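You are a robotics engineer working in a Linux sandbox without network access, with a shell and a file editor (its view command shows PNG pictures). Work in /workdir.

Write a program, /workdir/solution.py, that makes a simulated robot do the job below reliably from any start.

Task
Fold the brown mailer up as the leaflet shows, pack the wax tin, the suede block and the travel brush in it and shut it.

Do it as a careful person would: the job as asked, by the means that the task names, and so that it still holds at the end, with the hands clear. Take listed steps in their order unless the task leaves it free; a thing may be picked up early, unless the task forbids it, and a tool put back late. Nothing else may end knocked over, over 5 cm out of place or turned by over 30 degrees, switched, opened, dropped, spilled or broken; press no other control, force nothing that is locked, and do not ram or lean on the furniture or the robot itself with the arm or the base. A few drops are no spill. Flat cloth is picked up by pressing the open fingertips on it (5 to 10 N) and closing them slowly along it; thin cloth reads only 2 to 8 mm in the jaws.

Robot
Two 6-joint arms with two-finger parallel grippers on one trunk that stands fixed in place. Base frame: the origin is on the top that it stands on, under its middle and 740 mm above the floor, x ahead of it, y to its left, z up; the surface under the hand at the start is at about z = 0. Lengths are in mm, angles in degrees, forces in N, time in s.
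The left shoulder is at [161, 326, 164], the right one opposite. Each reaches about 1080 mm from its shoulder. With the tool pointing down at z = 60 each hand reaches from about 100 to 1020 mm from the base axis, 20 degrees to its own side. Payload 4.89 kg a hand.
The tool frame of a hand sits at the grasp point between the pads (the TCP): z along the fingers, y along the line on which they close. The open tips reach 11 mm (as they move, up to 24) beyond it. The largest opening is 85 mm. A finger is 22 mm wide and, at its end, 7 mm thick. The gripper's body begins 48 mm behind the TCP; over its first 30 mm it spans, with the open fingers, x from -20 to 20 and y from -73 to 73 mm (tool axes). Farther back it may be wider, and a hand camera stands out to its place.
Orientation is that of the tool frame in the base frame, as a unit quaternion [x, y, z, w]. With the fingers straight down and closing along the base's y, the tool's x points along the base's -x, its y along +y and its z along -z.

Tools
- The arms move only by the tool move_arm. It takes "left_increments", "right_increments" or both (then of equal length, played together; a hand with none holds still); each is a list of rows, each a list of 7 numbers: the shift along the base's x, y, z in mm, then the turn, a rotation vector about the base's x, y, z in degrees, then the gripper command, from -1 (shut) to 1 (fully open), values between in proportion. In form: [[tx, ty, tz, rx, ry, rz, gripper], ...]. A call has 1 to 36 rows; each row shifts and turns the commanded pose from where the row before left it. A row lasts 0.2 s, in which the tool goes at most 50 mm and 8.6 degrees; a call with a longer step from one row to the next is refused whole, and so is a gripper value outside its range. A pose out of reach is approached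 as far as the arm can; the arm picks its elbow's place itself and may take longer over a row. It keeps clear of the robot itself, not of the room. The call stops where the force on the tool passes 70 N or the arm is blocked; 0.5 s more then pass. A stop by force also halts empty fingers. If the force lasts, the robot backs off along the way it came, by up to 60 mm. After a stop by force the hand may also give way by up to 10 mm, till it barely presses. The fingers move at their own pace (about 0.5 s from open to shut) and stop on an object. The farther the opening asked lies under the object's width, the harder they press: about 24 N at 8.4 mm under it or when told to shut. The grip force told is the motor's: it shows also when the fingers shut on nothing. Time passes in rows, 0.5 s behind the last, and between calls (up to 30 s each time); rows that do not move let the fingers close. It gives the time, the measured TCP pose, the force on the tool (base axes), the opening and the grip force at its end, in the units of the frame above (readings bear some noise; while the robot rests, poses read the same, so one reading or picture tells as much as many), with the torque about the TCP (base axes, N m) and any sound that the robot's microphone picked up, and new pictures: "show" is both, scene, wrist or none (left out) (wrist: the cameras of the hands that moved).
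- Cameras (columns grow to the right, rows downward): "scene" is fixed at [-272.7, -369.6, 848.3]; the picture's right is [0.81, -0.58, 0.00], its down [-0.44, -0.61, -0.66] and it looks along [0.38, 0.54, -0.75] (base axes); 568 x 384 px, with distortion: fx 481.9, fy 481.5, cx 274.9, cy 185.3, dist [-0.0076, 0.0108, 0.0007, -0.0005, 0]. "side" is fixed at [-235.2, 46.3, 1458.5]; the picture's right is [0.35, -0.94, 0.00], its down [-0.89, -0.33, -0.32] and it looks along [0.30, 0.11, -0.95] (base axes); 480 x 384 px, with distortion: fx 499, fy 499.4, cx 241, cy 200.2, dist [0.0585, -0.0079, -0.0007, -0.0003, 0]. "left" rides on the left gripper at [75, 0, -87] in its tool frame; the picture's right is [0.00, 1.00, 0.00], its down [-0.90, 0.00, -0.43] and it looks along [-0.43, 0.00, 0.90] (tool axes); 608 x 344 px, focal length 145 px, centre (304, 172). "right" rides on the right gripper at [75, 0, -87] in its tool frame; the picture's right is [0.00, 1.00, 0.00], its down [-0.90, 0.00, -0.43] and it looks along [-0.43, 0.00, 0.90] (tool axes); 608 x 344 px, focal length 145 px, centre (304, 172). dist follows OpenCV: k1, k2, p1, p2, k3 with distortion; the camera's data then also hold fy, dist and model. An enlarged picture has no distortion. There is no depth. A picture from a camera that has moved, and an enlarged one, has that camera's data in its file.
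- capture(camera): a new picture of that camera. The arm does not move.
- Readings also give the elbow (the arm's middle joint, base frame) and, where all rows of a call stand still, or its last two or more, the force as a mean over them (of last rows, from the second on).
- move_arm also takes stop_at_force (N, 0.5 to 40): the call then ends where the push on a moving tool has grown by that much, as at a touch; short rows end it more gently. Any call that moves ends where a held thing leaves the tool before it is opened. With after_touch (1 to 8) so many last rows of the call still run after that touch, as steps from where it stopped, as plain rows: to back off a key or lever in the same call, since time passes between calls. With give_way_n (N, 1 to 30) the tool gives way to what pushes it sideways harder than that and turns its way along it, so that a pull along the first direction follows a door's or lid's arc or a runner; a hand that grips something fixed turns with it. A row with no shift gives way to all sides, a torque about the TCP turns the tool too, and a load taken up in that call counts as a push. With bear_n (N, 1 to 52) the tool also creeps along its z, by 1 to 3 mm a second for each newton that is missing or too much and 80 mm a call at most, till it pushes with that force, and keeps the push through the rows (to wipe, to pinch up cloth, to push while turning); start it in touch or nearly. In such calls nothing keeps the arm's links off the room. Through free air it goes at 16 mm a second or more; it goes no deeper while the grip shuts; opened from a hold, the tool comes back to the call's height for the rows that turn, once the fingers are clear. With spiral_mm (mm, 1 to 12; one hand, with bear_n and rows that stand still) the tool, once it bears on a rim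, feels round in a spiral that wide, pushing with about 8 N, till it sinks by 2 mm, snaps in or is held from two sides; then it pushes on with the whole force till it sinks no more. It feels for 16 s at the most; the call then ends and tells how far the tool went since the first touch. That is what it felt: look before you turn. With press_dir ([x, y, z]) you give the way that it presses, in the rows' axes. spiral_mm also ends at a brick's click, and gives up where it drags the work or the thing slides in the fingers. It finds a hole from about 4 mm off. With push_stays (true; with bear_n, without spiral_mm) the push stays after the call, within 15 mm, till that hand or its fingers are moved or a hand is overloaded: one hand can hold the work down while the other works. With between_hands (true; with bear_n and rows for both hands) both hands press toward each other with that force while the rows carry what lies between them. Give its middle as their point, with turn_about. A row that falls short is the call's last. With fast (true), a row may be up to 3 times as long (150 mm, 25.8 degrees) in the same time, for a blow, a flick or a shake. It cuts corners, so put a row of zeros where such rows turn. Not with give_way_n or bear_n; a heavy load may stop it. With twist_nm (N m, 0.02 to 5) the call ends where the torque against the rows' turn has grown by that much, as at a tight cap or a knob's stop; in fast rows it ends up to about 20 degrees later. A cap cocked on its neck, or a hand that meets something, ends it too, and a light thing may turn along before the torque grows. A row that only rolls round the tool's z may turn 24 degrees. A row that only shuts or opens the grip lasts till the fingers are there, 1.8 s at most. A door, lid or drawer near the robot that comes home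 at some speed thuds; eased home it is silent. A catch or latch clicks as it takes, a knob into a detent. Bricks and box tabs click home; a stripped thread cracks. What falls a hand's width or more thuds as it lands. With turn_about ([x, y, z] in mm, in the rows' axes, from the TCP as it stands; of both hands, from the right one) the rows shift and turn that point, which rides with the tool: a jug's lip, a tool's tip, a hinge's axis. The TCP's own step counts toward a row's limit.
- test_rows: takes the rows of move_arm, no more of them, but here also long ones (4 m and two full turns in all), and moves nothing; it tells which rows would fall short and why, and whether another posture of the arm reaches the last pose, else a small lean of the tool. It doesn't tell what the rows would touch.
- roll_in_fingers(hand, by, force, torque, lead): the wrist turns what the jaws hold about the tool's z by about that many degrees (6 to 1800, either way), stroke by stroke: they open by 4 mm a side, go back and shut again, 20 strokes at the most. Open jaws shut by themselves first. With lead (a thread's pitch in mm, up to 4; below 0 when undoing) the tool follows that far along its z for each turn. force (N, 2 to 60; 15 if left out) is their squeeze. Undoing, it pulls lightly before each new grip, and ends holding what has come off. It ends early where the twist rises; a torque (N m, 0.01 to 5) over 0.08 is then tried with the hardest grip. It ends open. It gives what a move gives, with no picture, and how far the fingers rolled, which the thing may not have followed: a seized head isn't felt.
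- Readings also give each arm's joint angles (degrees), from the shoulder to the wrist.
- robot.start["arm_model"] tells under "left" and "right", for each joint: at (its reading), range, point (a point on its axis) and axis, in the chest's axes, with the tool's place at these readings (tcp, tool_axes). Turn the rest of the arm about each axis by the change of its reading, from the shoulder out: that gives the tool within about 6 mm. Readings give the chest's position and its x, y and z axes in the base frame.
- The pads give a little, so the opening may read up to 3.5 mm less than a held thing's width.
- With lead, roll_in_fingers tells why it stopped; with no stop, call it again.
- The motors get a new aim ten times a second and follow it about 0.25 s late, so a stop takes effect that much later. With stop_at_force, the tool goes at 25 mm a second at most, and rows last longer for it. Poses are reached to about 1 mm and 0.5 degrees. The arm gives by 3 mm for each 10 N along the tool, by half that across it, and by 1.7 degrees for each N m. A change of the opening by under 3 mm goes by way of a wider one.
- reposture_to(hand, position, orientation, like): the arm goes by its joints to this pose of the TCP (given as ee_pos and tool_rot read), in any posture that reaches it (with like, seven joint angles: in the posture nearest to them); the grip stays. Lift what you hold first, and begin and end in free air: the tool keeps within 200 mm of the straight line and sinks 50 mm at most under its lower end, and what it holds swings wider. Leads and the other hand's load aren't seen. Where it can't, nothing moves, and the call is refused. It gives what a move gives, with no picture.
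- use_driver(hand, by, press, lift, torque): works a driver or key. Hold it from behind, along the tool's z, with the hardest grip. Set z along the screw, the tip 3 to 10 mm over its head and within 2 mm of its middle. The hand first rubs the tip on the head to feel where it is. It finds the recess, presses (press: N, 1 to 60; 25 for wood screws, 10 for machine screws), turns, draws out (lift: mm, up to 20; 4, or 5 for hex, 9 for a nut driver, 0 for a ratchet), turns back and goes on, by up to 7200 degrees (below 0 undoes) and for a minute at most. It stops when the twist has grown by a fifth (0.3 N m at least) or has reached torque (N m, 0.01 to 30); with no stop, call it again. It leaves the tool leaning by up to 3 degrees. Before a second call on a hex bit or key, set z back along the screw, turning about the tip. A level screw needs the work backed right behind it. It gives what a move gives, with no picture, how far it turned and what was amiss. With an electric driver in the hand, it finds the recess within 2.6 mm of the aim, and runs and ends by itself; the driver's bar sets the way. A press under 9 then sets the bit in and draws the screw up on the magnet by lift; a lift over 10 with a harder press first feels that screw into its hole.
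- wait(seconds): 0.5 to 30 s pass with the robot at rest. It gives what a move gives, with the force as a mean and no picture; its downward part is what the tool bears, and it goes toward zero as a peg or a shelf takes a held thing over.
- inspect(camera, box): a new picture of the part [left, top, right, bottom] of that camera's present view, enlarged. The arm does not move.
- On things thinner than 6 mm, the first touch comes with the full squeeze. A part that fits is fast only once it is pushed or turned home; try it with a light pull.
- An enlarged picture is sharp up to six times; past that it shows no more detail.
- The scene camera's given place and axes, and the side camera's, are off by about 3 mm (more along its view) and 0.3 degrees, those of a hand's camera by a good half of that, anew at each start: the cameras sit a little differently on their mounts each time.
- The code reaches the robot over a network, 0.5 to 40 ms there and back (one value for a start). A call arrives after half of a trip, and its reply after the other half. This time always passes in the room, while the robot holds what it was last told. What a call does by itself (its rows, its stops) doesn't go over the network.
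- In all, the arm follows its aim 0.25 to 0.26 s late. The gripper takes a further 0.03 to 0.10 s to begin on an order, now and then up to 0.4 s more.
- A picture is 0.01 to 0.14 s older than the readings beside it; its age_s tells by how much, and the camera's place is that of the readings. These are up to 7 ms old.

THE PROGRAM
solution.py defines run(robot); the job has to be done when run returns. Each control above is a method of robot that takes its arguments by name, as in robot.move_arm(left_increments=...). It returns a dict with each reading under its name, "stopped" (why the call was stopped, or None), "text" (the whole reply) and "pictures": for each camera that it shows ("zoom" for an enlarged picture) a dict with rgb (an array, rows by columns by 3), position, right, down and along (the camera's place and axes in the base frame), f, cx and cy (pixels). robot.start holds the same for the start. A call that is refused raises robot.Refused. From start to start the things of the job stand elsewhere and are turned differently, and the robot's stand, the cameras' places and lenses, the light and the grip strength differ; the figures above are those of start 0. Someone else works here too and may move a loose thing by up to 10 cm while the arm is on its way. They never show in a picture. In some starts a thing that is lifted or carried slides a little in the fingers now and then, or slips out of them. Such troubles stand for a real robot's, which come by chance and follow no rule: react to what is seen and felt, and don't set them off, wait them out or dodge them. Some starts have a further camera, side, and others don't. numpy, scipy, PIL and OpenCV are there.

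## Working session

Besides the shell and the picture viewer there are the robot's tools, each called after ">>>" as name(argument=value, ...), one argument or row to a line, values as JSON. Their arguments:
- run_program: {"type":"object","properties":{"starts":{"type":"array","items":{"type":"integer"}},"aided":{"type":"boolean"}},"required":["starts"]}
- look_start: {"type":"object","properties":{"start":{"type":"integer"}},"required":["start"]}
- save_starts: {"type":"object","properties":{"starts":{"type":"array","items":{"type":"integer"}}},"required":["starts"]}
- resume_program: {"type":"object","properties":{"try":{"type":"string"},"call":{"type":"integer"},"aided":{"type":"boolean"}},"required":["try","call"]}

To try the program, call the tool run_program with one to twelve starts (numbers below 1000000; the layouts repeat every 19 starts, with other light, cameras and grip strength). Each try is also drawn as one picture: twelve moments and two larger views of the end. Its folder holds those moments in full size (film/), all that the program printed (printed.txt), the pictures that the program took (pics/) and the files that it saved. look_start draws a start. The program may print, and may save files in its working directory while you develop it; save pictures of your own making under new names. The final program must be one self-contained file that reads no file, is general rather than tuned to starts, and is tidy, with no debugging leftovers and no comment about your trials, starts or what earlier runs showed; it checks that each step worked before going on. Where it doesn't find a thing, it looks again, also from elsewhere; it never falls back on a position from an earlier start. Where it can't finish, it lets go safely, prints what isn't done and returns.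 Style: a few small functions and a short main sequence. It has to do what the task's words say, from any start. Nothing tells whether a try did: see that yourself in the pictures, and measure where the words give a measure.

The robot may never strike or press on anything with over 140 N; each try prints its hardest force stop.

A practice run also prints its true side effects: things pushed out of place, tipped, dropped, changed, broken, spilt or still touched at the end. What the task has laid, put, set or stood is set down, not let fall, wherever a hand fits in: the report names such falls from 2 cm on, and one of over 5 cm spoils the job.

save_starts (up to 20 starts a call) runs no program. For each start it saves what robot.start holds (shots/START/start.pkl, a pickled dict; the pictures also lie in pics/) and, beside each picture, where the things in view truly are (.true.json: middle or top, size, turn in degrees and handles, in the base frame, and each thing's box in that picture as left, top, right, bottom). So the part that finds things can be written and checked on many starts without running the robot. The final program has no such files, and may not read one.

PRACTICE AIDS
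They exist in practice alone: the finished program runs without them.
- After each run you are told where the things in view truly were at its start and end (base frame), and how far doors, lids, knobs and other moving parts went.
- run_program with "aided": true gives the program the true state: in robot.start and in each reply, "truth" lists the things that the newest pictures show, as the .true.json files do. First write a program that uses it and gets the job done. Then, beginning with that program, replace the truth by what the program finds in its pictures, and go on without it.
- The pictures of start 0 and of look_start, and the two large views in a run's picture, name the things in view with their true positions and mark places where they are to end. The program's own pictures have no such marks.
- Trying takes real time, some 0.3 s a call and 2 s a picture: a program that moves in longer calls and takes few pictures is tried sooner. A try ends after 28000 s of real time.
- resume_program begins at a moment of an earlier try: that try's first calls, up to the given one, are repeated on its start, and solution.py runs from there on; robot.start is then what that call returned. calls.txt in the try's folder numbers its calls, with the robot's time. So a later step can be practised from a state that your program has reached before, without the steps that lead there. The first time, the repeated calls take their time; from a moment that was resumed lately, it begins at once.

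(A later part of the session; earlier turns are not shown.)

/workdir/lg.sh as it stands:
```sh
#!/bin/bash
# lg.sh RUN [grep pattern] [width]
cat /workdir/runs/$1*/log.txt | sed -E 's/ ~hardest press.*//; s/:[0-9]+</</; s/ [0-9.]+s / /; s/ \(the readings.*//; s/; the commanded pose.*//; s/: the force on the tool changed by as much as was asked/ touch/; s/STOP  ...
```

```bash
cd /workdir; for s in 321 340 359; do echo == $s; ./lg.sh 052_start$s 'PEEK|FAILED|STOP|hold_front|click|SEE fold_side|SEE look|SEE fold<' 150 | awk '$1>230'; done
```

```text
== 321
237 SEE fold<fold_tray p121 [244 -17 -84] 200/200 err[-0.2 -0.  -0.1] Lfe=90(91) Lbe=90(90)
245 PEEK out [29.5, 67.7, 0.0, None, 0.1, -0.0] [-0. -0.  1.] [-4. -5. 20.]
247 PEEK left [54.6, 67.7, None, None, 0.1, -0.0] [ 0.  1. -1.] [-3. -3. 20.]
264 PEEK righted [54.6, 81.7, None, None, 0.1, -0.0] [ 0. -0.  0.] [-2. -3. 19.]
299   c152 push_till_click<roll_side lF[-3 -1 23] R[84 29 20] e[0.7 0.2 3.1] rF[3 -1 5] o6.5
300   c153 push_till_click<roll_side lF[-3 -2 22] R[84 29 16] e[0.7 0. 5. ] rF[-1 -1 15] o6.6
301   c154 push_till_click<roll_side lF[-3 -1 23] R[84 29 15] e[0.6 -0.4 8.8] rF[3 -1 27] o6.6
302   c155 push_till_click<roll_side lF[-3 -1 23] R[84 28 14] e[0.2 -0.6 11.2] rF[0 -3 36] o6.6
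303   c156 push_till_click<roll_side lF[-3 -1 22] R[84 29 14] e[0.4 -0.5 13.4] rF[0 -2 40] o6.6
304   c157 push_till_click<roll_side lF[-3 0 22] R[84 28 13] e[0.4 -0.9 15.1] rF[-1 0 47] o6.6
304   c158 push_till_click<roll_side lF[-5 -1 23] R[84 28 13] e[0.3 -0.8 17.2] rF[1 -1 51] o6.6
305   c159 push_till_click<roll_side lF[-4 -2 22] R[84 28 13] e[0.2 -0.9 19.6] rF[7 -1 55] o6.6
309 PEEK ('rolled', False) [57.5, 81.0, 50.1, None, 0.1, -0.0] [ 0. -0.  0.] [-1. -1. 22.]
309 SEE fold_side<fold p161 [242 -15 -86] 68/105 err[-2.  -5.1 -2.4] front=89(58) Rw=65(50) Rr=85 Ri=94(70)
309 SEE fold<fold_tray p163 [247 -18 -83] 128/156 err[ 0.7 -0.1 -0. ] front=89(58) Rw=50(50) Rr=76 Ri=94(70)
321 SEE look_over<fold p169 [248 -17 -83] 374/482 err[0.4 1.2 0. ] Rw=49(50) Rr=57 Ri=94(70)
324   c172 hold_front_wall<roll_side L[-168 96 215] R[232 29 84]
327   c173 hold_front_wall<roll_side L[-58 -53 84] o50.1
330   c174 hold_front_wall<roll_side L[-43 -47 12]
331   c175 press<hold_front_wall L[-43 -47 13]
332   c176 press<hold_front_wall L[-42 -48 4] e[-0. 1.2 8. ] lF[-5 1 22]
341   c179 push_till_click<roll_side lF[-3 1 20] R[83 30 21] e[-0.3 0.7 3.8] rF[-3 0 6] o6.4
342   c180 push_till_click<roll_side lF[-3 2 20] R[83 30 16] e[-0.4 0.5 4.8] rF[-3 -1 12] o6.4
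342   c181 push_till_click<roll_side lF[-2 1 20] R[83 29 14] e[-0.3 0.3 8.5] rF[-3 -1 22] o6.4
343   c182 push_till_click<roll_side lF[-2 1 20] R[83 29 14] e[-0.2 -0.2 10.9] rF[-4 0 32] o6.4
344   c183 push_till_click<roll_side lF[-2 2 20] R[83 29 13] e[-0.2 -0.5 12.8] rF[-3 1 38] o6.4
345   c184 push_till_click<roll_side lF[-2 2 21] R[83 28 13] e[-0.2 -0.7 14.8] rF[-4 2 45] o6.9
346   c185 push_till_click<roll_side lF[-3 2 20] R[83 28 12] e[-0.2 -1. 16.8] rF[0 1 52] o6.9
346   c186 push_till_click<roll_side lF[-3 0 21] R[83 28 12] e[-0.3 -1. 19.3] rF[3 -6 54] o6.9
350 PEEK ('rolled', False) [38.6, 70.0, 89.4, 76.2, 0.1, -0.0] [-1. -0.  0.] [-1.  1. 21.]
353 SEE fold_side<fold p191 [245 -16 -82] 226/283 err[-0.  -0.2  0. ] front=89(46) back=82(70) Rw=88(89) Rr=84(76) Ri=94(103)
359   c196 push_till_click<press_tabs R[80 1 64] e[-0. 1.1 3.1] rF[0 -2 8]
359   c197 push_till_click<press_tabs R[80 1 63] e[-0.3 1.2 5.6] rF[1 -2 16]
360   c198 push_till_click<press_tabs R[80 1 63] e[-0.3 1.4 8.4] rF[0 -4 23]
361   c199 push_till_click<press_tabs R[80 1 63] e[-0.3 1.5 11.2] rF[1 -4 32]
362   c200 push_till_click<press_tabs R[80 1 63] e[-0.5 1.5 14. ] rF[3 -7 40]
362   c201 push_till_click<press_tabs R[80 2 63] e[-1.1 1.7 16.9] rF[4 -8 46] ~heard: click
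364 SEE fold<fold_tray p203 [244 -14 -83] 128/173 err[-1.8 -0.5 -0.1] front=89(46) back=82(69) Rw=87(89) Rr=84(85) Ri=94(95)
400   c227 push_till_click<roll_side L[-82 28 20] e[0.9 -1.4 3.2] lF[-1 1 5] o6.6 rF[3 -2 25]
401   c228 push_till_click<roll_side L[-83 27 17] e[0.5 -1.7 5.5] lF[-2 -3 12] o6.6 rF[3 -2 26]
402   c229 push_till_click<roll_side L[-82 27 14] e[0.8 -2.1 8.2] lF[-4 1 22] o6.6 rF[3 -2 26]
403   c230 push_till_click<roll_side L[-83 27 13] e[1.1 -2.5 10.3] lF[-7 2 32] o6.6 rF[4 -2 25]
404   c231 push_till_click<roll_side L[-83 26 13] e[2.2 -2.6 12.4] lF[1 1 37] o6.6 rF[3 -2 25] ~heard: click
407 PEEK ('rolled', True) [45.6, 68.8, 89.2, 84.6, 89.2, 85.6] [ 3. -2. 25.] [-1.  0. -0.]
407 SEE fold<fold_tray p233 [249 -14 -83] 112/133 err[-0.7  2.6 -0.2] front=89(46) back=82(69) Lw=91(89) Lr=85(86) Li=94(94)
== 340
237 SEE fold<fold_tray p120 [244 -19 -88] 197/198 err[ 0.9  0.3 -0. ] Lfe=90(93) Lbe=90(89)
245 PEEK out [22.1, 67.4, 0.0, None, 0.0, -0.0] [-0. -0.  0.] [-4. -3. 22.]
247 PEEK left [46.7, 67.4, None, None, 0.0, -0.0] [0. 0. 0.] [-2. -3. 22.]
264 PEEK righted [46.7, 82.0, None, None, 0.0, -0.0] [-1.  0. -1.] [-1. -2. 23.]
298   c151 push_till_click<roll_side lF[-4 -1 22] R[84 30 20] e[0.4 1.3 3.3] rF[3 -1 7] o6.3
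299   c152 push_till_click<roll_side lF[-4 -2 22] R[84 30 16] e[0.5 1.2 5.4] rF[3 -1 13] o6.3
300   c153 push_till_click<roll_side lF[-3 0 22] R[84 30 14] e[0.2 0.8 8.2] rF[-1 -2 24] o6.8
301   c154 push_till_click<roll_side lF[-4 0 23] R[84 30 14] e[0.2 0.6 10.7] rF[0 -1 34] o6.8
302   c155 push_till_click<roll_side lF[-4 0 21] R[84 29 13] e[0.6 0.5 13. ] rF[-2 -1 41] o6.8
303   c156 push_till_click<roll_side lF[-5 -1 22] R[84 29 13] e[0.6 0.2 15. ] rF[-1 -2 46] o6.8 ~heard: click
306 PEEK ('rolled', True) [45.7, 82.2, None, 86.2, 0.0, -0.0] [ 1.  0. -0.] [-5. -0. 22.]
306 SEE fold<fold_tray p158 [247 -18 -87] 128/139 err[0.6 1.  0.6] front=89(46) Rw=89 Rr=85(86) Ri=94(93)
342   c182 push_till_click<roll_side L[-84 28 20] e[-0.4 -0.6 3.3] lF[2 0 8] o6.2 rF[5 -2 22]
343   c183 push_till_click<roll_side L[-84 28 16] e[-0.7 -0.6 4.9] lF[-2 -1 14] o6.2 rF[4 -1 23]
344   c184 push_till_click<roll_side L[-84 28 14] e[-0.8 -1.3 8.4] lF[-4 1 25] o6.7 rF[5 -2 22]
345   c185 push_till_click<roll_side L[-84 27 14] e[-0.3 -1.7 10.7] lF[-1 0 34] o6.7 rF[4 -2 22] ~heard: click
349 PEEK ('rolled', True) [45.6, 82.4, 89.5, 86.1, None, 86.8] [ 2. -1. 22.] [ 0. -0. -0.]
349 SEE fold<fold_tray p187 [249 -18 -87] 143/156 err[ 0.5  1.2 -0.2] front=89(46) Lw=89 Lr=85(87) Li=94
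== 359
242 SEE fold<fold_tray p122 [241 -20 -88] 196/196 err[-0.8 -0.2 -0.1] Lfe=90(91) Lbe=90(89)
262 PEEK righted [88.3, 83.1, None, None, 0.1, -0.0] [-0. -0.  0.] [-0. -2. 24.]
285   c145 hold_front_wall<roll_side L[119 -4 84] e[-2.3 3.4 -1. ] R[234 28 85]
287   c146 hold_front_wall<roll_side L[-59 -54 85] o50.6
290   c147 hold_front_wall<roll_side L[-42 -48 11] o2.1
290   c148 press<hold_front_wall L[-44 -48 13] o2.1
292   c149 press<hold_front_wall L[-41 -48 8] e[1.5 0.2 11.7] lF[-3 -4 32] o2.1
302   c153 push_till_click<roll_side lF[2 1 24] R[83 28 22] e[0. -0.8 4.5] rF[-6 -2 10] o6.3
303   c154 push_till_click<roll_side lF[3 1 23] R[83 28 17] e[0. -0.8 6.2] rF[-8 1 16] o6.3
304   c155 push_till_click<roll_side lF[0 -1 23] R[83 28 15] e[0. -1.3 8.6] rF[-6 -1 22] o6.3
305   c156 push_till_click<roll_side lF[2 1 24] R[84 28 14] e[0.3 -1.4 11.1] rF[-6 -2 34] o7.1
306   c157 push_till_click<roll_side lF[1 0 23] R[84 27 14] e[0.3 -1.6 13.1] rF[-6 0 42] o7.1
306   c158 push_till_click<roll_side lF[2 1 23] R[83 27 13] e[0. -1.8 15. ] rF[-5 -2 47] o7.1
307   c159 push_till_click<roll_side lF[3 1 23] R[83 27 13] e[0. -2.2 17.1] rF[-6 1 56] o7.1 ~heard: click
315 PEEK ('rolled', True) [89.7, None, 89.5, 86.4, None, None] [-1. -0.  1.] [0. 0. 0.]
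315 SEE fold<fold_tray p165 [242 -21 -88] 459/468 err[ 0.1  0.1 -0.5] Rw=90(90) Rr=83(86) Ri=94(93)
338   c183 hold_front_wall<roll_side L[-232 29 85] R[-119 -7 83]
340   c184 hold_front_wall<roll_side R[64 -57 84] e[3.6 -2.4 -1. ] o50.4
343   c185 hold_front_wall<roll_side R[41 -48 10] o2.2
344   c186 press<hold_front_wall R[42 -49 13] o2.2
345   c187 press<hold_front_wall R[41 -47 7] e[-1.2 1.5 10.9] rF[5 -1 30] o2.2
354   c191 push_till_click<roll_side L[-80 30 21] e[3. 0.7 4.3] lF[4 -2 8] o6.4 rF[0 3 25]
355   c192 push_till_click<roll_side L[-80 30 17] e[2.8 0.8 5.9] lF[4 -2 13] o6.4 rF[0 2 24]
356   c193 push_till_click<roll_side L[-81 29 14] e[2.7 0.4 8.1] lF[4 1 23] o6.4 rF[0 3 25] ~heard: click
364 PEEK ('rolled', True) [89.7, None, 89.6, 86.4, 89.6, 86.9] [ 0. -0.  1.] [-0. -0.  0.]
364 SEE fold<fold_tray p199 [241 -22 -88] 476/504 err[-1.1 -0.9 -0.1] Lw=89(90) Lr=84(87) Li=94(92)
```

```bash
cd /workdir && ls && cat b.sh && wc -l src/*.py && cat src/c_fold.py
```

```text
__pycache__
b.sh
ed.py
exp
geo.py
lg.sh
loc
pics
rect.py
runs
s2.pk
shots
sm.py
solution.py
src
src_044
src_old
start0
v
v.png
v1.png
v2.png
vis
#!/bin/bash
cd /workdir; cat src/[a-y]_*.py exp/dbg.py "$@" > solution.py; python3 -m py_compile solution.py
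  200 src/a_motion.py
  108 src/b_room.py
  201 src/b_see.py
   89 src/b_spot.py
  140 src/b_track.py
  374 src/c_fold.py
  206 src/d_pack.py
  100 src/e_close.py
  160 src/f_main.py
 1578 total


HINGE_X, HINGE_Y, WALL, LID, RIM_X = 83.3, 48.7, 61.7, 94.9, 83.5
FINGER = 11.0
TIP_CORNERS = [(x, y, 0) for x in (-FINGER, FINGER) for y in (-7, 7)]

# A flap that is lifted off the table: its crease's name, a point on that crease, the way to its edge and how far that is.
Flap = namedtuple("Flap", "crease hinge out length")
TUCK_FLAP = Flap("tuck", vec(30, HINGE_Y + WALL + LID), vec(0, 1), 56.2)
FRONT_FLAP = Flap("front", vec(-30, -HINGE_Y), vec(0, -1), 61.3)


def outward(hand):
    return 90 - 90 * hand


def lookout(hand):
    """From here that hand's camera sees the whole mailer."""
    return Way(vec(160 * hand, 80, 215), down(-90), 0)


def look_out(arms):
    for hand in sorted(HANDS, key=lambda h: arms.at(h).tip[2]):
        arms.go(hand, *route(arms, hand, lookout(hand), 215))


def lowest(turn):
    """How far a corner of the shut fingertips lies under their middle."""
    return -min(turn.apply(TIP_CORNERS)[:, 2])


def bearing_on(point, turn):
    """The waypoint at which the shut fingertips touch that point with their lowest corner or edge."""
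    corners = turn.apply(TIP_CORNERS)
    return Way(point - corners[corners[:, 2] < 0.3 - lowest(turn)].mean(axis=0), turn, 0)


def press(arms, hand, xy, turn, newtons=32.0):
    """Pins the card under the shut fingertips."""
    level = CARD + lowest(turn)
    arms.go(hand, Way(vec(*xy, level + 9), turn, 0))
    arms.trust_reading(hand)
    arms.go(hand, Way(vec(*xy, level + 4), turn), Way(vec(*xy, level - 1), pace=2.5), Way(vec(*xy, level - newtons / 3), pace=5))
    bear(arms, hand, newtons)


def bear(arms, hand, newtons):
    """Brings a pressing hand to that force."""
    for _ in range(3):
        missing = newtons - arms.force(hand)[2]
        if abs(missing) < 5:
            return
        arms.go(hand, above(arms.at(hand), -missing / 3, pace=4))


def swing(flap, radius, angles, back, up, pace):
    """Fingertip waypoints round a crease that lies on the table."""
    return [Way(vec(*(flap.hinge + flap.out * (radius * unit(a)[0] + back)), up + radius * unit(a)[1]), pace=pace) for a in angles]


def beside(flap, height, turn=None, pace=45):
    return Way(vec(*(flap.hinge + flap.out * (flap.length + FINGER + 5)), height), turn, 0, pace)


def catch_edge(arms, hand, flap, turn, deeper):
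    """Pushes the fingers' side against a flat flap's edge, and swings it up."""
    level, hold, out = lowest(turn), arms.force(-hand)[2], vec(*flap.out, 0)
    # Friction digs the tips in when they slide away from the shoulder, and lifts them the other way.
    away, across = vec(*arms.stretch_way(hand), 0), vec(out[1], -out[0], 0)
    low = level - 1.2 - 2 * out @ away - deeper
    start = beside(flap, low).tip + across * np.sign(across @ away) * np.clip(4 - 12 * out @ away, 0, 10)
    arms.go(hand, Way(vec(*start[:2], level + 4), turn, pace=25))
    arms.trust_reading(hand)
    arms.go(hand, Way(start, turn, pace=2))
    arms.go(hand, Way(beside(flap, low).tip - (9 + deeper) * out, pace=3))
    edge = (arms.felt(hand).tip[:2] - flap.hinge) @ flap.out - flap.length
    bear(arms, -hand, hold)
    arms.go(hand, *swing(flap, flap.length - 4, (0, 3, 7, 12), edge, low + 0.6, 4), *pause(0.4),
            *swing(flap, flap.length - 3.5, range(18, 61, 7), edge, level - 0.8, 8))


def lift_flap(arms, eyes, hand, flap, turn):
    """While the other hand pins the card, creases a flap until its edge stays off the table."""
    depths = [0, 0.6, 0, 1.2, 1.8]
    arms.go(hand, beside(flap, 0.75 * flap.length, turn))
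    while eyes.follow({flap.crease: max(24, eyes.shape[flap.crease])})[flap.crease] < 12:
        if not depths:
            raise Failed(f"the {flap.crease} flap would not lift")
        catch_edge(arms, hand, flap, turn, depths.pop(0))
        arms.go(hand, beside(flap, 0.75 * flap.length, turn))
    arms.trust_reading(hand)


def get_under(flap):
    """Waypoints that take the fingertips under a creased flap and begin to raise it."""
    return [beside(flap, 3, pace=25), *swing(flap, flap.length, range(18, 44, 5), FINGER - 2.5, 3 - flap.length * unit(18)[1], 8)]


def pinch(flap, angle, **rest):
    """The grip on a flap that stands at that angle."""
    tip = vec(*(flap.hinge + flap.out * 28 * unit(angle)[0]), CARD / 2 + 28 * unit(angle)[1])
    return Way(tip, spin(z=bearing(flap.out) - 90) * down(0, 0, 90 - angle), **rest)


def on_flap(flap, out, z, turn=None, pace=45):
    return Way(vec(*(flap.hinge + out * flap.out), z), turn, pace=pace)


def plan_grab(arms, flap, obstacles):
    """The right hand's turn for lifting a flap, and a pose for the left one that pins the card behind it."""
    turns = [down(bearing(flap.out), -lean * flap.out[1]) for lean in (0, 6, 12)]
    turn = roomiest(turns, lambda turn: min(room(1, arms.to_base(way), obstacles) for way in (beside(flap, 3, turn), on_flap(flap, 6, 25, turn))), 10)
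    ways = (standing_by(arms, 1), beside(flap, 60, turn), on_flap(flap, 6, 25, turn), pinch(flap, 58))
    right = [part for way in ways for part in arm_shape(1, arms.to_base(way))[:3]]
    leans = sorted(((x, y) for x in range(-24, 25, 12) for y in range(-24, 25, 12)), key=np.linalg.norm)
    pins = (bearing_on(on_flap(flap, -behind, CARD).tip + (aside, 0, 0), down(camera, *lean))
            for aside in (-10, 25, -35, 55) for lean in leans for behind in (66, 78) for camera in range(0, 360, 45))
    obstacles = np.vstack([obstacles, *right])
    return turn, roomiest(pins, lambda way: min(room(-1, arms.to_base(above(way, z)), obstacles) for z in (0, 50)), 16)


def check_pinch(arms):
    if not 1 < arms.read(1, "opening") < 4:
        raise Failed("the flap is not in the jaws")


def close_on(arms, grip):
    arms.trust_reading(1)
    arms.go(1, grip._replace(pace=15), Way(None, opening=0), *pause(0.4))
    check_pinch(arms)


def grab_flap(arms, eyes, flap):
    """The left hand pins the blank while the right one bends a flap up and pinches it."""
    planned, (turn, pin), grip = eyes.pose(), plan_grab(arms, flap, eyes.obstacles()), pinch(flap, 58, opening=34)
    if min(room(hand, arms.to_base(way), eyes.obstacles()) for hand, way in ((-1, pin), (1, along(grip, -42)))) < -8:
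        raise Failed("the hands have no room at the blank")
    stand_by(arms, 1)
    arms.go(-1, *route(arms, -1, above(pin, 45), 70))
    arms.go(1, *route(arms, 1, beside(flap, 60, turn), 90))
    eyes.follow()
    if eyes.off(planned) > 15:
        raise Failed("the blank has been moved")
    press(arms, -1, pin.tip[:2], pin.turn)
    lift_flap(arms, eyes, 1, flap, turn)
    arms.go(1, *get_under(flap), on_flap(flap, 6, 25, pace=10), *pause(0.4), on_flap(flap, 57, 35, pace=25), on_flap(flap, 65, 70), along(grip, -42))
    close_on(arms, grip)
    eyes.shape[flap.crease] = 58
    arms.go(-1, above(pin, 40))
    stand_by(arms, -1)


def chain(wall, lid, hand_angle, slack):
    """The pinch on the tuck flap that gives the back wall and the lid's crease these angles."""
    y, z = vec(HINGE_Y, 0) + WALL * unit(wall) + (LID + slack) * unit(wall + lid)
    return above(pinch(TUCK_FLAP._replace(hinge=vec(TUCK_FLAP.hinge[0], y)), hand_angle, pace=22), z)


def chain_angles(shape):
    return shape["back"], shape["lid"], np.clip(shape["back"] + shape["lid"] + shape["tuck"], 58, 110), 0


def grab_raised_tuck(arms, eyes):
    """Pinches the tuck flap where a creased back wall holds it up."""
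    stand_by(arms, -1)
    arms.go(1, *route(arms, 1, along(chain(*chain_angles(eyes.shape)), -55, opening=70), 260))
    eyes.follow({k: eyes.shape[k] for k in ("back", "lid", "tuck")})
    close_on(arms, along(chain(*chain_angles(eyes.shape)), tip_reach(70) - tip_reach(0), opening=70))


def lead(arms, start, leg, seconds, slipped=0):
    """Leads the pinched tuck flap through these angles and holds it. A straight chain is then drawn taut, in case the pinch has slipped."""
    arms.go(1, *(along(chain(*angles), -slipped) for a, b in zip([start, *leg], leg) for angles in np.linspace(a, b, 5)[1:]), *pause(seconds))
    while leg[-1][1] == 0 and slipped < 6 and -arms.force(1)[1:] @ unit(leg[-1][0]) < 2:
        slipped += 2
        arms.go(1, along(chain(*leg[-1]), -slipped))
    return slipped


def release_tuck(arms, start, last, slipped):
    lead(arms, start, [last], 0.4, slipped)
    arms.go(1, Way(None, opening=40), along(arms.at(1), -45, opening=40))


def bend_lid_back(arms, eyes):
    """Reaches under the lid and pushes the back wall over, so that the left hand stops the lid and bends it back."""
    wall, behind = Flap("back", vec(30, HINGE_Y), vec(0, 1), WALL), lambda y, z, lean, pace=45: Way(vec(30, y, z), down(0, 0, lean), 0, pace)
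    arms.go(1, behind(255, 200, 10), behind(255, 20, 15), behind(228, 16, 30, 15), behind(200, 16, 42, 15), behind(103, 17, 44, 15),
            *swing(wall, 45, range(35, 141, 15), 9, 0, 12), *pause(4))
    arms.go(1, *swing(wall, 45, (100, 70, 40), 12, 0, 25), behind(190, 35, 40, 25), behind(225, 45, 20), behind(225, 215, 10), Way(vec(120, 0, 215)))
    let_go(arms)
    eyes.look_over({"back": 68, "lid": -8, "tuck": 20})


def lead_over(arms, eyes):
    """Leads the pinched tuck flap so that the back wall is creased well past square and the lid stays leaning back, and tells whether that went.
    Pushed together near the table, a chain whose back wall has been up once buckles upward; one with its lid creased forward jams."""
    up, low = [(25, 0, 65, 4), (60, 0, 85, 5), (107, 0, 120, 5.5)], [(60, 0, 80, 3), (12, 0, 51, 2)]
    pushed, over = [(30, -30, 51, 0), (37, -42, 51, 0), (45, -54, 51, 0)], [(110, -70, 75, 0), (153, -80, 90, 0)]
    turn, last, slipped = down(-90, -17, -15), chain_angles(eyes.shape), 0
    arms.go(-1, *route(arms, -1, Way(vec(0, -24, 50), turn, 0), 200))
    eyes.follow()
    press(arms, -1, (0, -24), turn, 38)
    for leg, seconds in ((up, 3), (low, 0.4), (pushed, 0.6)):
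        check_pinch(arms)
        slipped, last = lead(arms, last, leg, seconds, slipped), leg[-1]
    if arms.force(1)[1] > 8:
        release_tuck(arms, last, (40, -10, 75, 0), slipped)
        return False
    check_pinch(arms)
    lead(arms, last, over, 7, slipped)
    release_tuck(arms, over[-1], (90, -40, 90, 0), slipped)
    return True


def fold_back_wall(arms, eyes):
    for _ in range(3):
        fetch_blank(arms, eyes)
        if lead_over(arms, eyes):
            arms.go(1, Way(vec(120, 0, 190), opening=0))
            arms.go(-1, Way(vec(0, -24, 20)))
            return
        bend_lid_back(arms, eyes)
    raise GivenUp("the lid keeps bending the wrong way")


def fold_front_wall(arms, eyes):
    flap, pushed = (FRONT_FLAP._replace(hinge=vec(x, -HINGE_Y)) for x in (54, 66))
    arms.go(-1, Way(vec(-30, 20, min(85, arms.at(-1).tip[2]))))
    press(arms, -1, (-30, 28), down(-90, -18, -3), 38)
    arms.go(1, Way(vec(120, 0, 190), None, 0), Way(vec(60, -110, 90), down(-90)))
    lift_flap(arms, eyes, 1, flap, down(-90))
    arms.go(1, *get_under(flap), *swing(pushed, 45, range(45, 136, 15), FINGER, CARD, 12))
    arms.trust_reading(1)
    arms.go(1, *swing(pushed, 45, (143, 151), FINGER, CARD, 12), *pause(7), *swing(pushed, 45, (120, 90, 70), 16, 5, 25), Way(vec(66, -95, 90)))
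    arms.go(-1, Way(vec(-45, 15, 85)))


def hold_floor(arms, hand):
    """Pins the floor on that hand's side, from above the walls, unless it does so already."""
    if arms.force(hand)[2] < 15 or np.linalg.norm(arms.at(hand).tip[:2] - (42 * hand, 0)) > 12:
        turn = down(outward(hand), 14 * hand)
        rise(arms, 85, *HANDS)
        arms.go(hand, Way(vec(60 * hand, 0, 85), turn, 0))
        press(arms, hand, (42 * hand, 0), turn, 25)


def hold_front_wall(arms, hand):
    """Pins the floor on that hand's side with the front wall between the jaws, which keeps that upright."""
    grip = Way(vec(42 * hand, -HINGE_Y, 14), down(outward(hand), 14 * hand), 50, 15)
    rise(arms, 85, *HANDS)
    arms.go(hand, grip._replace(tip=vec(60 * hand, -HINGE_Y - 6, 85), pace=45))
    arms.trust_reading(hand)
    arms.go(hand, grip, Way(None, opening=0), *pause(0.4))
    press(arms, hand, grip.tip[:2], grip.turn, 25)


def sweep_ear(arms, hand, end):
    """Sweeps a front (-1) or back (1) ear nearly flat onto its wall, so that it springs back to square."""
    def way(out, into, z, lean_out, lean_y, swivel=0, pace=14):
        turn = down(-90 + hand * swivel, hand * lean_out, lean_y)
        return Way(vec(hand * (HINGE_X + out), end * (HINGE_Y - into), z), turn, 0, pace)

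    if end > 0:
        start = [way(66, 10, 85, 6, 0, 90, 45), way(66, -34, 14, 14, 8, 90, 30), way(33, -33, 12, 32, 10, 90, 25)]
        sweep = [way(30, 14, 12, 26, 10, 90), way(16, 29, 33, 16, 0, 45)]
    else:
        start = [way(66, -10, 85, 0, -6, 0, 45), way(64, -41, 12, 0, -6, 0, 30), way(32, -40, 10, 0, -10, 0, 25)]
        sweep = [way(29, 11, 10, 9, -11, 20), way(15, 29, 33, 12, 4)]
    sweep += [way(-8, 32, 33, 10, 2 - 8 * end), way(-19, 26, 27, 5, -16 * end)]
    hold_floor(arms, -hand)
    arms.go(hand, *start)
    arms.trust_reading(hand)
    arms.go(hand, *sweep, way(-26, 21, 12, 4, -16 * end, 0, 8), way(-27, 16, 12, 4, -16 * end, 0, 4), *pause(2.4),
            *sweep[:1:-1], way(16, 30, 33, 12, 4), way(30, 36, 85, 8, 0, 0, 45))


def fold_ear(arms, eyes, hand, end):
    """An ear that jams is not creased but pushes the tray along; then it is swept again."""
    wall, leaning = ("front", 78) if end < 0 else ("back", 69)
    for _ in range(3):
        before = eyes.pose()
        sweep_ear(arms, hand, end)
        eyes.shape[f"{HANDS[hand]} {wall} ear"] = 90
        eyes.follow({wall: leaning})
        if eyes.off(before) < 13:
            return
        recentre(arms, eyes)


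def fold_ears(arms, eyes, hand):
    """Folds in the ears on that hand's side, and then pins the floor there, from where its camera sees them."""
    for end, wall in ((-1, "front"), (1, "back")):
        if eyes.shape[f"{HANDS[hand]} {wall} ear"] < 70:
            fold_ear(arms, eyes, hand, end)
    hold_floor(arms, hand)


def right_walls(arms, eyes):
    """Nudges both long walls upright again, or their ears would stand too high for the side walls."""
    front = lambda y, z, pace=45: Way(vec(58, y, z), down(-90), 0, pace)
    back = lambda y, z, pace=45: Way(vec(30, y, z), down(0, 8, 8), 0, pace)
    hold_floor(arms, -1)
    arms.go(1, front(-20, 85), front(-88, 85), front(-88, 42), front(-58, 42, 10), *pause(1), front(-80, 42), front(-80, 90))
    arms.go(1, Way(vec(110, -30, 140)), Way(vec(120, 100, 200), down(0, 8, 8)), back(215, 200), back(215, 105), back(165, 112, 20),
            back(105, 145, 15), *pause(2.4), back(190, 125, 25), back(195, 215), Way(vec(130, 120, 215)), lookout(1))


def side_angles(hand):
    return {f"{HANDS[hand]} {part}": angle for part, angle in (("wall", 90), ("rim", 85), ("inner", 94))}


def lift_side(arms, eyes, hand):
    """Creases the inner wall up off the table, while the other hand pins the outer one."""
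    turn, over = down(outward(hand), 0, 12), down(outward(-hand), -14 * hand, -4)
    rise(arms, 85, *HANDS)
    arms.move({hand: [Way(vec(230 * hand, 22, 85), turn, 0)], -hand: [*pause(0.6), Way(vec(122 * hand, -8, 85), over, 0)]})
    press(arms, -hand, (122 * hand, -8), over)
    lift_flap(arms, eyes, hand, Flap(f"{HANDS[hand]} inner", vec(150 * hand, 22), vec(hand, 0), 63.3), turn)


def push_till_click(arms, hand, way, depths):
    """Presses down on a side wall step by step, giving way outward where the wall pushes the hand that way."""
    for depth in depths:
        way = way._replace(tip=way.tip + (hand * np.clip(0.25 * hand * arms.force(hand)[0] - 0.5, 0, 2), 0, 0))
        arms.go(hand, above(way, -depth, pace=3))
        if arms.heard("click") or arms.force(hand)[2] > 54:
            break
    return arms.heard("click")


def roll_side(arms, hand, hold):
    """Raises a side wall, rolls its inner wall over and down, and presses it with the palm. Tells whether the tabs clicked."""
    def fork(x, z, lean, opening, y, tilt=12, pace=15):
        middle = vec(x, z) + opening / 2 * unit(-lean)
        return Way(vec(hand * middle[0], y, middle[1]), down(-90, hand * lean, tilt), opening, pace)

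    path = ((212, 8, 12, 0, 28), (175, 38, 18, 0, 20), (135, 66, 26, 0, 10), (100, 84, 34, 50, 0, 14), (72, 84, 40, 50, 0, 14),
            (50, 76, 40, 50, 0, 14), (46, 63, 25, 46, 0), (53, 38, 10, 35, 10, 0), (60, 30, 2, 30, 22, -22), (81, 24, 0, 4.5, 29, -39))
    arms.go(hand, fork(232, 85, 12, 0, 28, pace=45))
    hold(arms, -hand)
    arms.go(hand, fork(232, 45, 12, 0, 28, pace=45), fork(228, 6, 12, 0, 28, pace=25))
    arms.go(hand, *(fork(*p) for p in path))
    clicked = push_till_click(arms, hand, fork(81, 11, 0, 4.5, 29, -39), (-6, 0, 5, 8, 10.5, 13, 15.5, 18))
    arms.go(hand, fork(81, 16, 0, 4.5, 29, -39), fork(74, 19, 0, 20, 29, -39), *pause(0.8), fork(74, 27, 0, 20, 29, -36),
            fork(74, 85, 0, 20, 0, 0, 45), Way(vec(130 * hand, 0, 130)))
    return clicked


def press_tabs(arms, hand):
    """Presses on the inner wall's top edge with the shut fingertips."""
    rise(arms, 85, -hand)
    arms.go(-hand, Way(vec(-150 * hand, 0, 130)))
    for y in (0, -20, 20):
        touch = Way(vec(hand * (RIM_X - 3), y, WALL + 2), down(-90, -10 * hand), 0)
        arms.go(hand, above(touch, 25), above(touch, 6, pace=10))
        clicked = push_till_click(arms, hand, touch, np.arange(3, 22, 3))
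        arms.go(hand, above(touch, 25, pace=10))
        if clicked:
            return
    raise Failed("a side wall's tabs did not click home")


def fold_side(arms, eyes, hand):
    """A side wall that has sprung back may have ridden on the ear of a leaning front wall, so that is held the next time."""
    wall, _, inner = side_angles(hand)
    sprung_back = eyes.shape[wall] > 15
    if not sprung_back and eyes.shape[inner] < 15:
        lift_side(arms, eyes, hand)
    clicked = roll_side(arms, hand, hold_front_wall if sprung_back else hold_floor)
    if sprung_back:
        let_go(arms)
    if not clicked and eyes.follow(side_angles(hand))[wall] > 80:
        press_tabs(arms, hand)
```

```bash
cd /workdir && cat src/f_main.py && cat src/a_motion.py
```

```text
def work_spot(table):
    """Where both arms reach all round the blank, as far as the table's edge and what stands on it allow."""
    spots = [vec(min(240, table.edge - 60) - 6 * k, -16 - 3 * k, -90) for k in range(8)]
    return roomiest(spots, lambda spot: table.clearance(table.tall)[table.marked(folded({**flat(*spot), "tuck": 58}, CORNERS)) > 0].min(), 5)


def between(*poses):
    """Poses on the way through these."""
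    return [a + part * vec(*(b - a)[:2], wrap(b[2] - a[2])) for a, b in zip(poses, poses[1:]) for part in np.linspace(0, 1, 7)]


def drags(eyes):
    """The flaps by which the blank is dragged to the work spot, each with the poses on the way; a raised front wall goes round the mast."""
    here, work = eyes.pose(), work_spot(eyes.table)
    if -170 < here[2] < -10:
        return [(TUCK_FLAP, between(here, *[vec(work[0], 70, here[2])] * int(eyes.shape["front"] > 10), work))]
    turned = vec(min(eyes.table.edge - 143, 180), 100, -150)
    return [(FRONT_FLAP, between(here, vec(205, -55, 135), turned)), (TUCK_FLAP, between(turned, vec(work[0], 70, -150), work))]


def drag(arms, eyes, poses):
    """Drags the blank through these poses by the pinched flap."""
    grip = arms.at(1)
    for pose in poses:
        arms.go(1, arms.from_base(Way(vec(*placed(grip.tip[None], *pose)[0], grip.tip[2]), spin(z=pose[2]) * grip.turn, pace=20)))
        eyes.shape.update(zip(("x", "y", "yaw"), pose))
        check_pinch(arms)
    eyes.follow()


def slide_blank(arms, eyes, toward):
    """Slides the blank some way toward a place, under the right hand's open fingertips."""
    touch = Way(vec(25, -30, CARD), down(-90), 85)
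    way = (toward - eyes.pose())[:2]
    shift = min(110, 1.3 * np.linalg.norm(way)) * unit(bearing(way))
    end = arms.from_base(arms.to_base(touch)._replace(tip=arms.to_base(touch).tip + (*shift, 0)))
    stand_by(arms, -1)
    arms.go(1, *route(arms, 1, above(touch, 6), 90))
    arms.trust_reading(1)
    arms.go(1, touch._replace(pace=3))
    arms.go(1, *pause(0.6), end._replace(pace=5), bear_n=8)
    arms.trust_reading(1)
    arms.go(1, above(end, 90))
    eyes.shape.update(zip("xy", eyes.pose()[:2] + 0.7 * shift))
    eyes.follow()


def turn_blank(arms, eyes, poses):
    """Drags the blank round by its front wall, and lets that spring back between the open jaws."""
    if eyes.pose()[0] < 90:
        raise Failed("the blank lies too near the robot for both hands")
    grab_flap(arms, eyes, FRONT_FLAP)
    arms.go(1, pinch(FRONT_FLAP, 90, pace=6))
    eyes.shape["front"] = 90
    drag(arms, eyes, poses)
    arms.go(1, Way(None, opening=85), *pause(0.4), along(arms.at(1), -60, opening=85), Way(vec(0, 60, 110)))
    eyes.shape["front"] = 49
    eyes.follow()


def fetch_blank(arms, eyes):
    """Clears the way and drags the blank to the work spot, where the right hand keeps hold of the tuck flap.
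    Where no flap can be had, the blank is first slid part of the way."""
    for _ in range(10):
        ways = drags(eyes)
        clear_away(arms, eyes, footprint(eyes.table, [flat(*pose) for _, poses in ways for pose in poses], 35))
        flap, poses = ways[0]
        if eyes.off(poses[0]) > 15:
            continue
        try:
            if flap is FRONT_FLAP:
                turn_blank(arms, eyes, poses[1:])
                continue
            grab_raised_tuck(arms, eyes) if eyes.shape["back"] > 6 else grab_flap(arms, eyes, flap)
            drag(arms, eyes, poses[1:])
            if eyes.off(poses[-1]) < 8:
                return
        except Failed:
            pass
        let_go(arms)
        eyes.follow({flap.crease: eyes.shape[flap.crease] / 2})
        if eyes.off(poses[0]) < 15 and eyes.off(poses[6]) > 12:
            with suppress(Failed):
                slide_blank(arms, eyes, poses[6])
    raise GivenUp("the blank could not be brought to the work spot")


def recentre(arms, eyes):
    """Drags the open tray back to the work spot by its front wall, if it has strayed."""
    work, front = work_spot(eyes.table), eyes.shape["front"]
    if front > 60 and eyes.shape["lid"] < 10 and (np.abs(wrap(eyes.pose() - work)) > (22, 22, 10)).any():
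        grip = Way(vec(30, -HINGE_Y - 40 * unit(front)[0], 38), down(0), 40)
        let_go(arms)
        stand_by(arms, -1)
        arms.go(1, *route(arms, 1, above(grip, 45), 130))
        close_on(arms, grip)
        drag(arms, eyes, between(eyes.pose(), work)[1:])
        arms.go(1, Way(None, opening=40), *pause(0.4), above(arms.at(1), 70, opening=40))
        look_out(arms)
        eyes.follow({"front": front})


def fold(arms, eyes, step, *where, to, within, also=(), tries=3):
    """Repeats a step until the creases are seen at the angles that it is to give them; others also move with it.
    What looks wrong from where the hands end is first looked at from both sides."""
    def wrong(seen):
        return ", ".join(f"the {k} crease stands at {seen[k]:.0f} instead of {to[k]} degrees" for k in to if abs(seen[k] - to[k]) > within)

    angles = {**to, **dict(also)}
    for _ in range(tries):
        with suppress(Failed):
            recentre(arms, eyes)
            step(arms, eyes, *where)
            if not wrong(eyes.follow(angles)):
                break
        let_go(arms)
        if not wrong(eyes.look_over(angles)):
            break
    else:
        raise GivenUp(wrong(eyes.shape))
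    eyes.shape.update(angles)


def both(part, angle):
    return {f"{side} {part}": angle for side in HANDS.values()}


def fold_tray(arms, eyes):
    fold(arms, eyes, fold_back_wall, to={"back": 81, "lid": -38}, within=14, also={"tuck": 40, **both("back ear", -12)}, tries=4)
    fold(arms, eyes, fold_front_wall, to={"front": 88}, within=14, also=both("front ear", -15))
    for hand in (1, -1):
        fold(arms, eyes, fold_ears, hand, to={f"{HANDS[hand]} {wall} ear": 90 for wall in ("front", "back")}, within=20)
    fold(arms, eyes, right_walls, to={"back": 82, "front": 89}, within=8, also={"lid": -36})
    for hand in (1, -1):
        fold(arms, eyes, fold_side, hand, to=side_angles(hand), within=14)


def close_box(arms, eyes):
    for hand in (1, -1):
        fold(arms, eyes, fold_wing, hand, to={f"{HANDS[hand]} wing": 92}, within=25, also={"lid": -9, "back": 85, "tuck": 38})
    fold(arms, eyes, swing_lid, to={"lid": 37}, within=14, also={"tuck": 45, "back": 90})
    fold(arms, eyes, crease_tuck, to={"tuck": 62}, within=11)
    fold(arms, eyes, shut_lid, to={"lid": 90, "tuck": 90}, within=13, tries=4)
    fold(arms, eyes, square_up, to={"lid": 90}, within=13, tries=1)


def run(robot):
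    arms = Arms(robot)
    eyes = Eyes(arms)
    try:
        eyes.survey()
        fold_tray(arms, eyes)
        pack(arms, eyes)
        close_box(arms, eyes)
        print("The mailer is folded, packed and shut.")
    except (Failed, GivenUp, robot.Refused) as trouble:
        print("Not finished:", trouble)
        let_go(arms)
import re
import numpy as np
import cv2
from collections import namedtuple
from contextlib import suppress
from scipy.ndimage import maximum_filter1d
from scipy.spatial.transform import Rotation

HANDS = {-1: "left", 1: "right"}
PAN_X, PAN_Y, ROOM_WALL = 60.0, 420.0, 700.0
CARD = 1.5


class Failed(Exception):
    """A step that went wrong and may be tried again."""


class GivenUp(Exception):
    """The job cannot be finished."""


def vec(*values):
    return np.array(values, float)


def unit(degrees):
    return vec(np.cos(np.radians(degrees)), np.sin(np.radians(degrees)))


def wrap(degrees, period=360):
    return (degrees + period / 2) % period - period / 2


def spin(x=0.0, y=0.0, z=0.0):
    return Rotation.from_rotvec(np.radians([x, y, z]))


def tip_reach(opening):
    """How far the fingertips stand beyond the tool's centre point."""
    return np.sqrt(57.5 ** 2 - (opening / 2 - 5.5) ** 2) - 33.1


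def down(camera, lean_x=0.0, lean_y=0.0):
    """Fingers down, the camera toward that bearing, the wrist leaning toward +x and +y."""
    return spin(y=lean_x) * spin(x=-lean_y) * spin(z=camera) * spin(x=180)


def bearing(v):
    return np.degrees(np.arctan2(v[1], v[0]))


def pan_axis(hand):
    return vec(PAN_X, -hand * PAN_Y)


def stretch(hand, wrist):
    """The bearing in which that arm stretches to have its wrist there. The hand's camera cannot swing through it."""
    reach = wrist[:2] - pan_axis(hand)
    return bearing(reach) - hand * np.degrees(np.arcsin(min(1, 133.3 / np.linalg.norm(reach))))


# A waypoint: the point between the fingertips, the tool's turn, the opening, and mm per row to get there.
Way = namedtuple("Way", "tip turn opening pace", defaults=(None, None, 45.0))


def along(way, distance, **changes):
    """The waypoint moved along its own fingers."""
    return way._replace(tip=way.tip + way.turn.apply([0, 0, distance]), **changes)


def level_with(way, z):
    return way._replace(tip=vec(*way.tip[:2], z))


def above(way, height, **changes):
    return way._replace(tip=way.tip + [0, 0, height], **changes)


class Arms:
    """Moves the hands (-1 left, 1 right) along waypoints given in a frame on the table."""

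    def __init__(self, robot):
        self.robot, self.reading = robot, robot.start
        self.origin, self.axes, self.standing = vec(0, 0, 0), spin(), []
        self.opening = {h: float(np.clip(self.read(h, "opening"), 0, 85)) for h in HANDS}
        self.aim = {h: self.measured(h) for h in HANDS}

    def read(self, hand, name):
        return np.array(self.reading[f"{HANDS[hand]}_{name}"], float)

    def measured(self, hand):
        return self.read(hand, "ee_pos"), Rotation.from_quat(self.read(hand, "tool_rot"))

    def set_frame(self, x, y, yaw):
        self.origin, self.axes = vec(x, y, self.origin[2]), spin(z=yaw)

    def force(self, hand):
        return self.axes.inv().apply(self.read(hand, "ft_force"))

    def heard(self, sound):
        return sound in self.reading["text"]

    def stretch_way(self, hand):
        """The level direction in which that arm stretches out."""
        return self.axes.inv().apply([*unit(stretch(hand, self.aim[hand][0])), 0])[:2]

    def to_base(self, way):
        return way._replace(tip=self.origin + self.axes.apply(way.tip), turn=self.axes * way.turn)

    def from_base(self, way):
        return way._replace(tip=self.axes.inv().apply(way.tip - self.origin), turn=self.axes.inv() * way.turn)

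    def local(self, pose, opening):
        tip = pose[0] + pose[1].apply([0, 0, tip_reach(opening)])
        return self.from_base(Way(tip, pose[1], opening))

    def at(self, hand):
        return self.local(self.aim[hand], self.opening[hand])

    def felt(self, hand):
        return self.local(self.measured(hand), float(np.clip(self.read(hand, "opening"), 0, 85)))

    def trust_reading(self, *hands):
        """In free air, count from where the hand really is, which cancels the arm's sag."""
        for hand in hands:
            self.aim[hand] = self.measured(hand)

    def poses(self, hand, ways):
        """One tool pose and opening for each row along the waypoints."""
        here, out = self.at(hand), []
        for way in ways:
            if way.tip is None and way.opening is not None:
                way = along(here, tip_reach(way.opening) - tip_reach(here.opening), opening=way.opening)
            way = Way(*(old if new is None else new for old, new in zip(here, way)))
            shift, turn = np.subtract(way.tip, here.tip), (way.turn * here.turn.inv()).as_rotvec()
            sweep = np.degrees(np.linalg.norm(turn))
            count = max(np.linalg.norm(shift) / way.pace, sweep / min(8.0, way.pace), 1.0)
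            for part in np.linspace(0, 1, int(np.ceil(count - 1e-6)) + 1)[1:]:
                opening = here.opening + part * (way.opening - here.opening)
                tip, tool, *_ = eased(hand, self.to_base(Way(here.tip + part * shift, Rotation.from_rotvec(part * turn) * here.turn)))
                out.append((tip - tool.apply([0, 0, tip_reach(opening)]), tool, opening))
            here = way
        return out

    def move(self, paths, **options):
        """Plays each hand's waypoints together. Where something slips from the fingers it goes on; the caller checks its grip."""
        plans = {h: self.poses(h, ways) for h, ways in paths.items()}
        resting = {h: [(*self.aim[h], self.opening[h])] for h in HANDS if h not in plans}
        first, length, stops = 0, max(map(len, plans.values())), 0
        while first < length:
            steps = range(first, min(first + 36, length))
            rows = {f"{HANDS[h]}_increments": [self.row(h, *plan[min(i, len(plan) - 1)]) for i in steps] for h, plan in plans.items()}
            self.reading = self.robot.move_arm(**rows, **options)
            stop = self.reading["stopped"] or "out of reach" * ("out of reach" in self.reading["text"])
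            if not stop:
                first += 36
                continue
            stops, row = stops + 1, re.search(r"row (\d+)", stop)
            first += int(row.group(1)) - 1 if row else 0
            self.opening.update({h: plan[min(first, len(plan) - 1)][2] for h, plan in plans.items()})
            self.trust_reading(*HANDS)
            if "stop_at_force" in options:
                return
            if stops > 3 or "left the tool" not in stop:
                raise Failed(stop)
            plans.update(resting)

    def row(self, hand, place, tool, opening):
        """The next row for move_arm, shortened to what a row may do."""
        shift, turn = place - self.aim[hand][0], np.degrees((tool * self.aim[hand][1].inv()).as_rotvec())
        part = min(1.0, 49.9 / (np.linalg.norm(shift) + 1e-9), 8.55 / (np.linalg.norm(turn) + 1e-9))
        self.aim[hand], self.opening[hand] = (self.aim[hand][0] + part * shift, spin(*part * turn) * self.aim[hand][1]), opening
        return [float(v) for v in (*part * shift, *part * turn, np.clip(opening / 42.5 - 1, -1, 1))]

    def go(self, hand, *ways, **options):
        return self.move({hand: ways}, **options)


def pause(seconds):
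    return [Way(None)] * round(seconds / 0.2)


def rise(arms, height, *hands):
    """Lifts the hands straight up, if they are lower than that."""
    arms.move({h: [Way(vec(*arms.at(h).tip[:2], max(height, arms.at(h).tip[2])))] for h in hands})


def let_go(arms):
    """Sets down or frees whatever the hands hold, and lifts them off the work. The lower one, which may pin it, goes last."""
    for hand in sorted(HANDS, key=lambda h: -arms.at(h).tip[2]):
        width = float(arms.read(hand, "opening"))
        with suppress(Failed):
            if width > 1 and arms.read(hand, "finger_force") > 2:
                if width > 12:
                    arms.go(hand, Way(arms.at(hand).tip * [1, 1, 0], pace=5), stop_at_force=5)
                arms.go(hand, Way(None, opening=min(85, max(36, width + 12))), *pause(0.4))
            if arms.at(hand).tip[2] < 100:
                arms.go(hand, along(arms.at(hand), -45, pace=15))
        with suppress(Failed):
            rise(arms, 130, hand)
```

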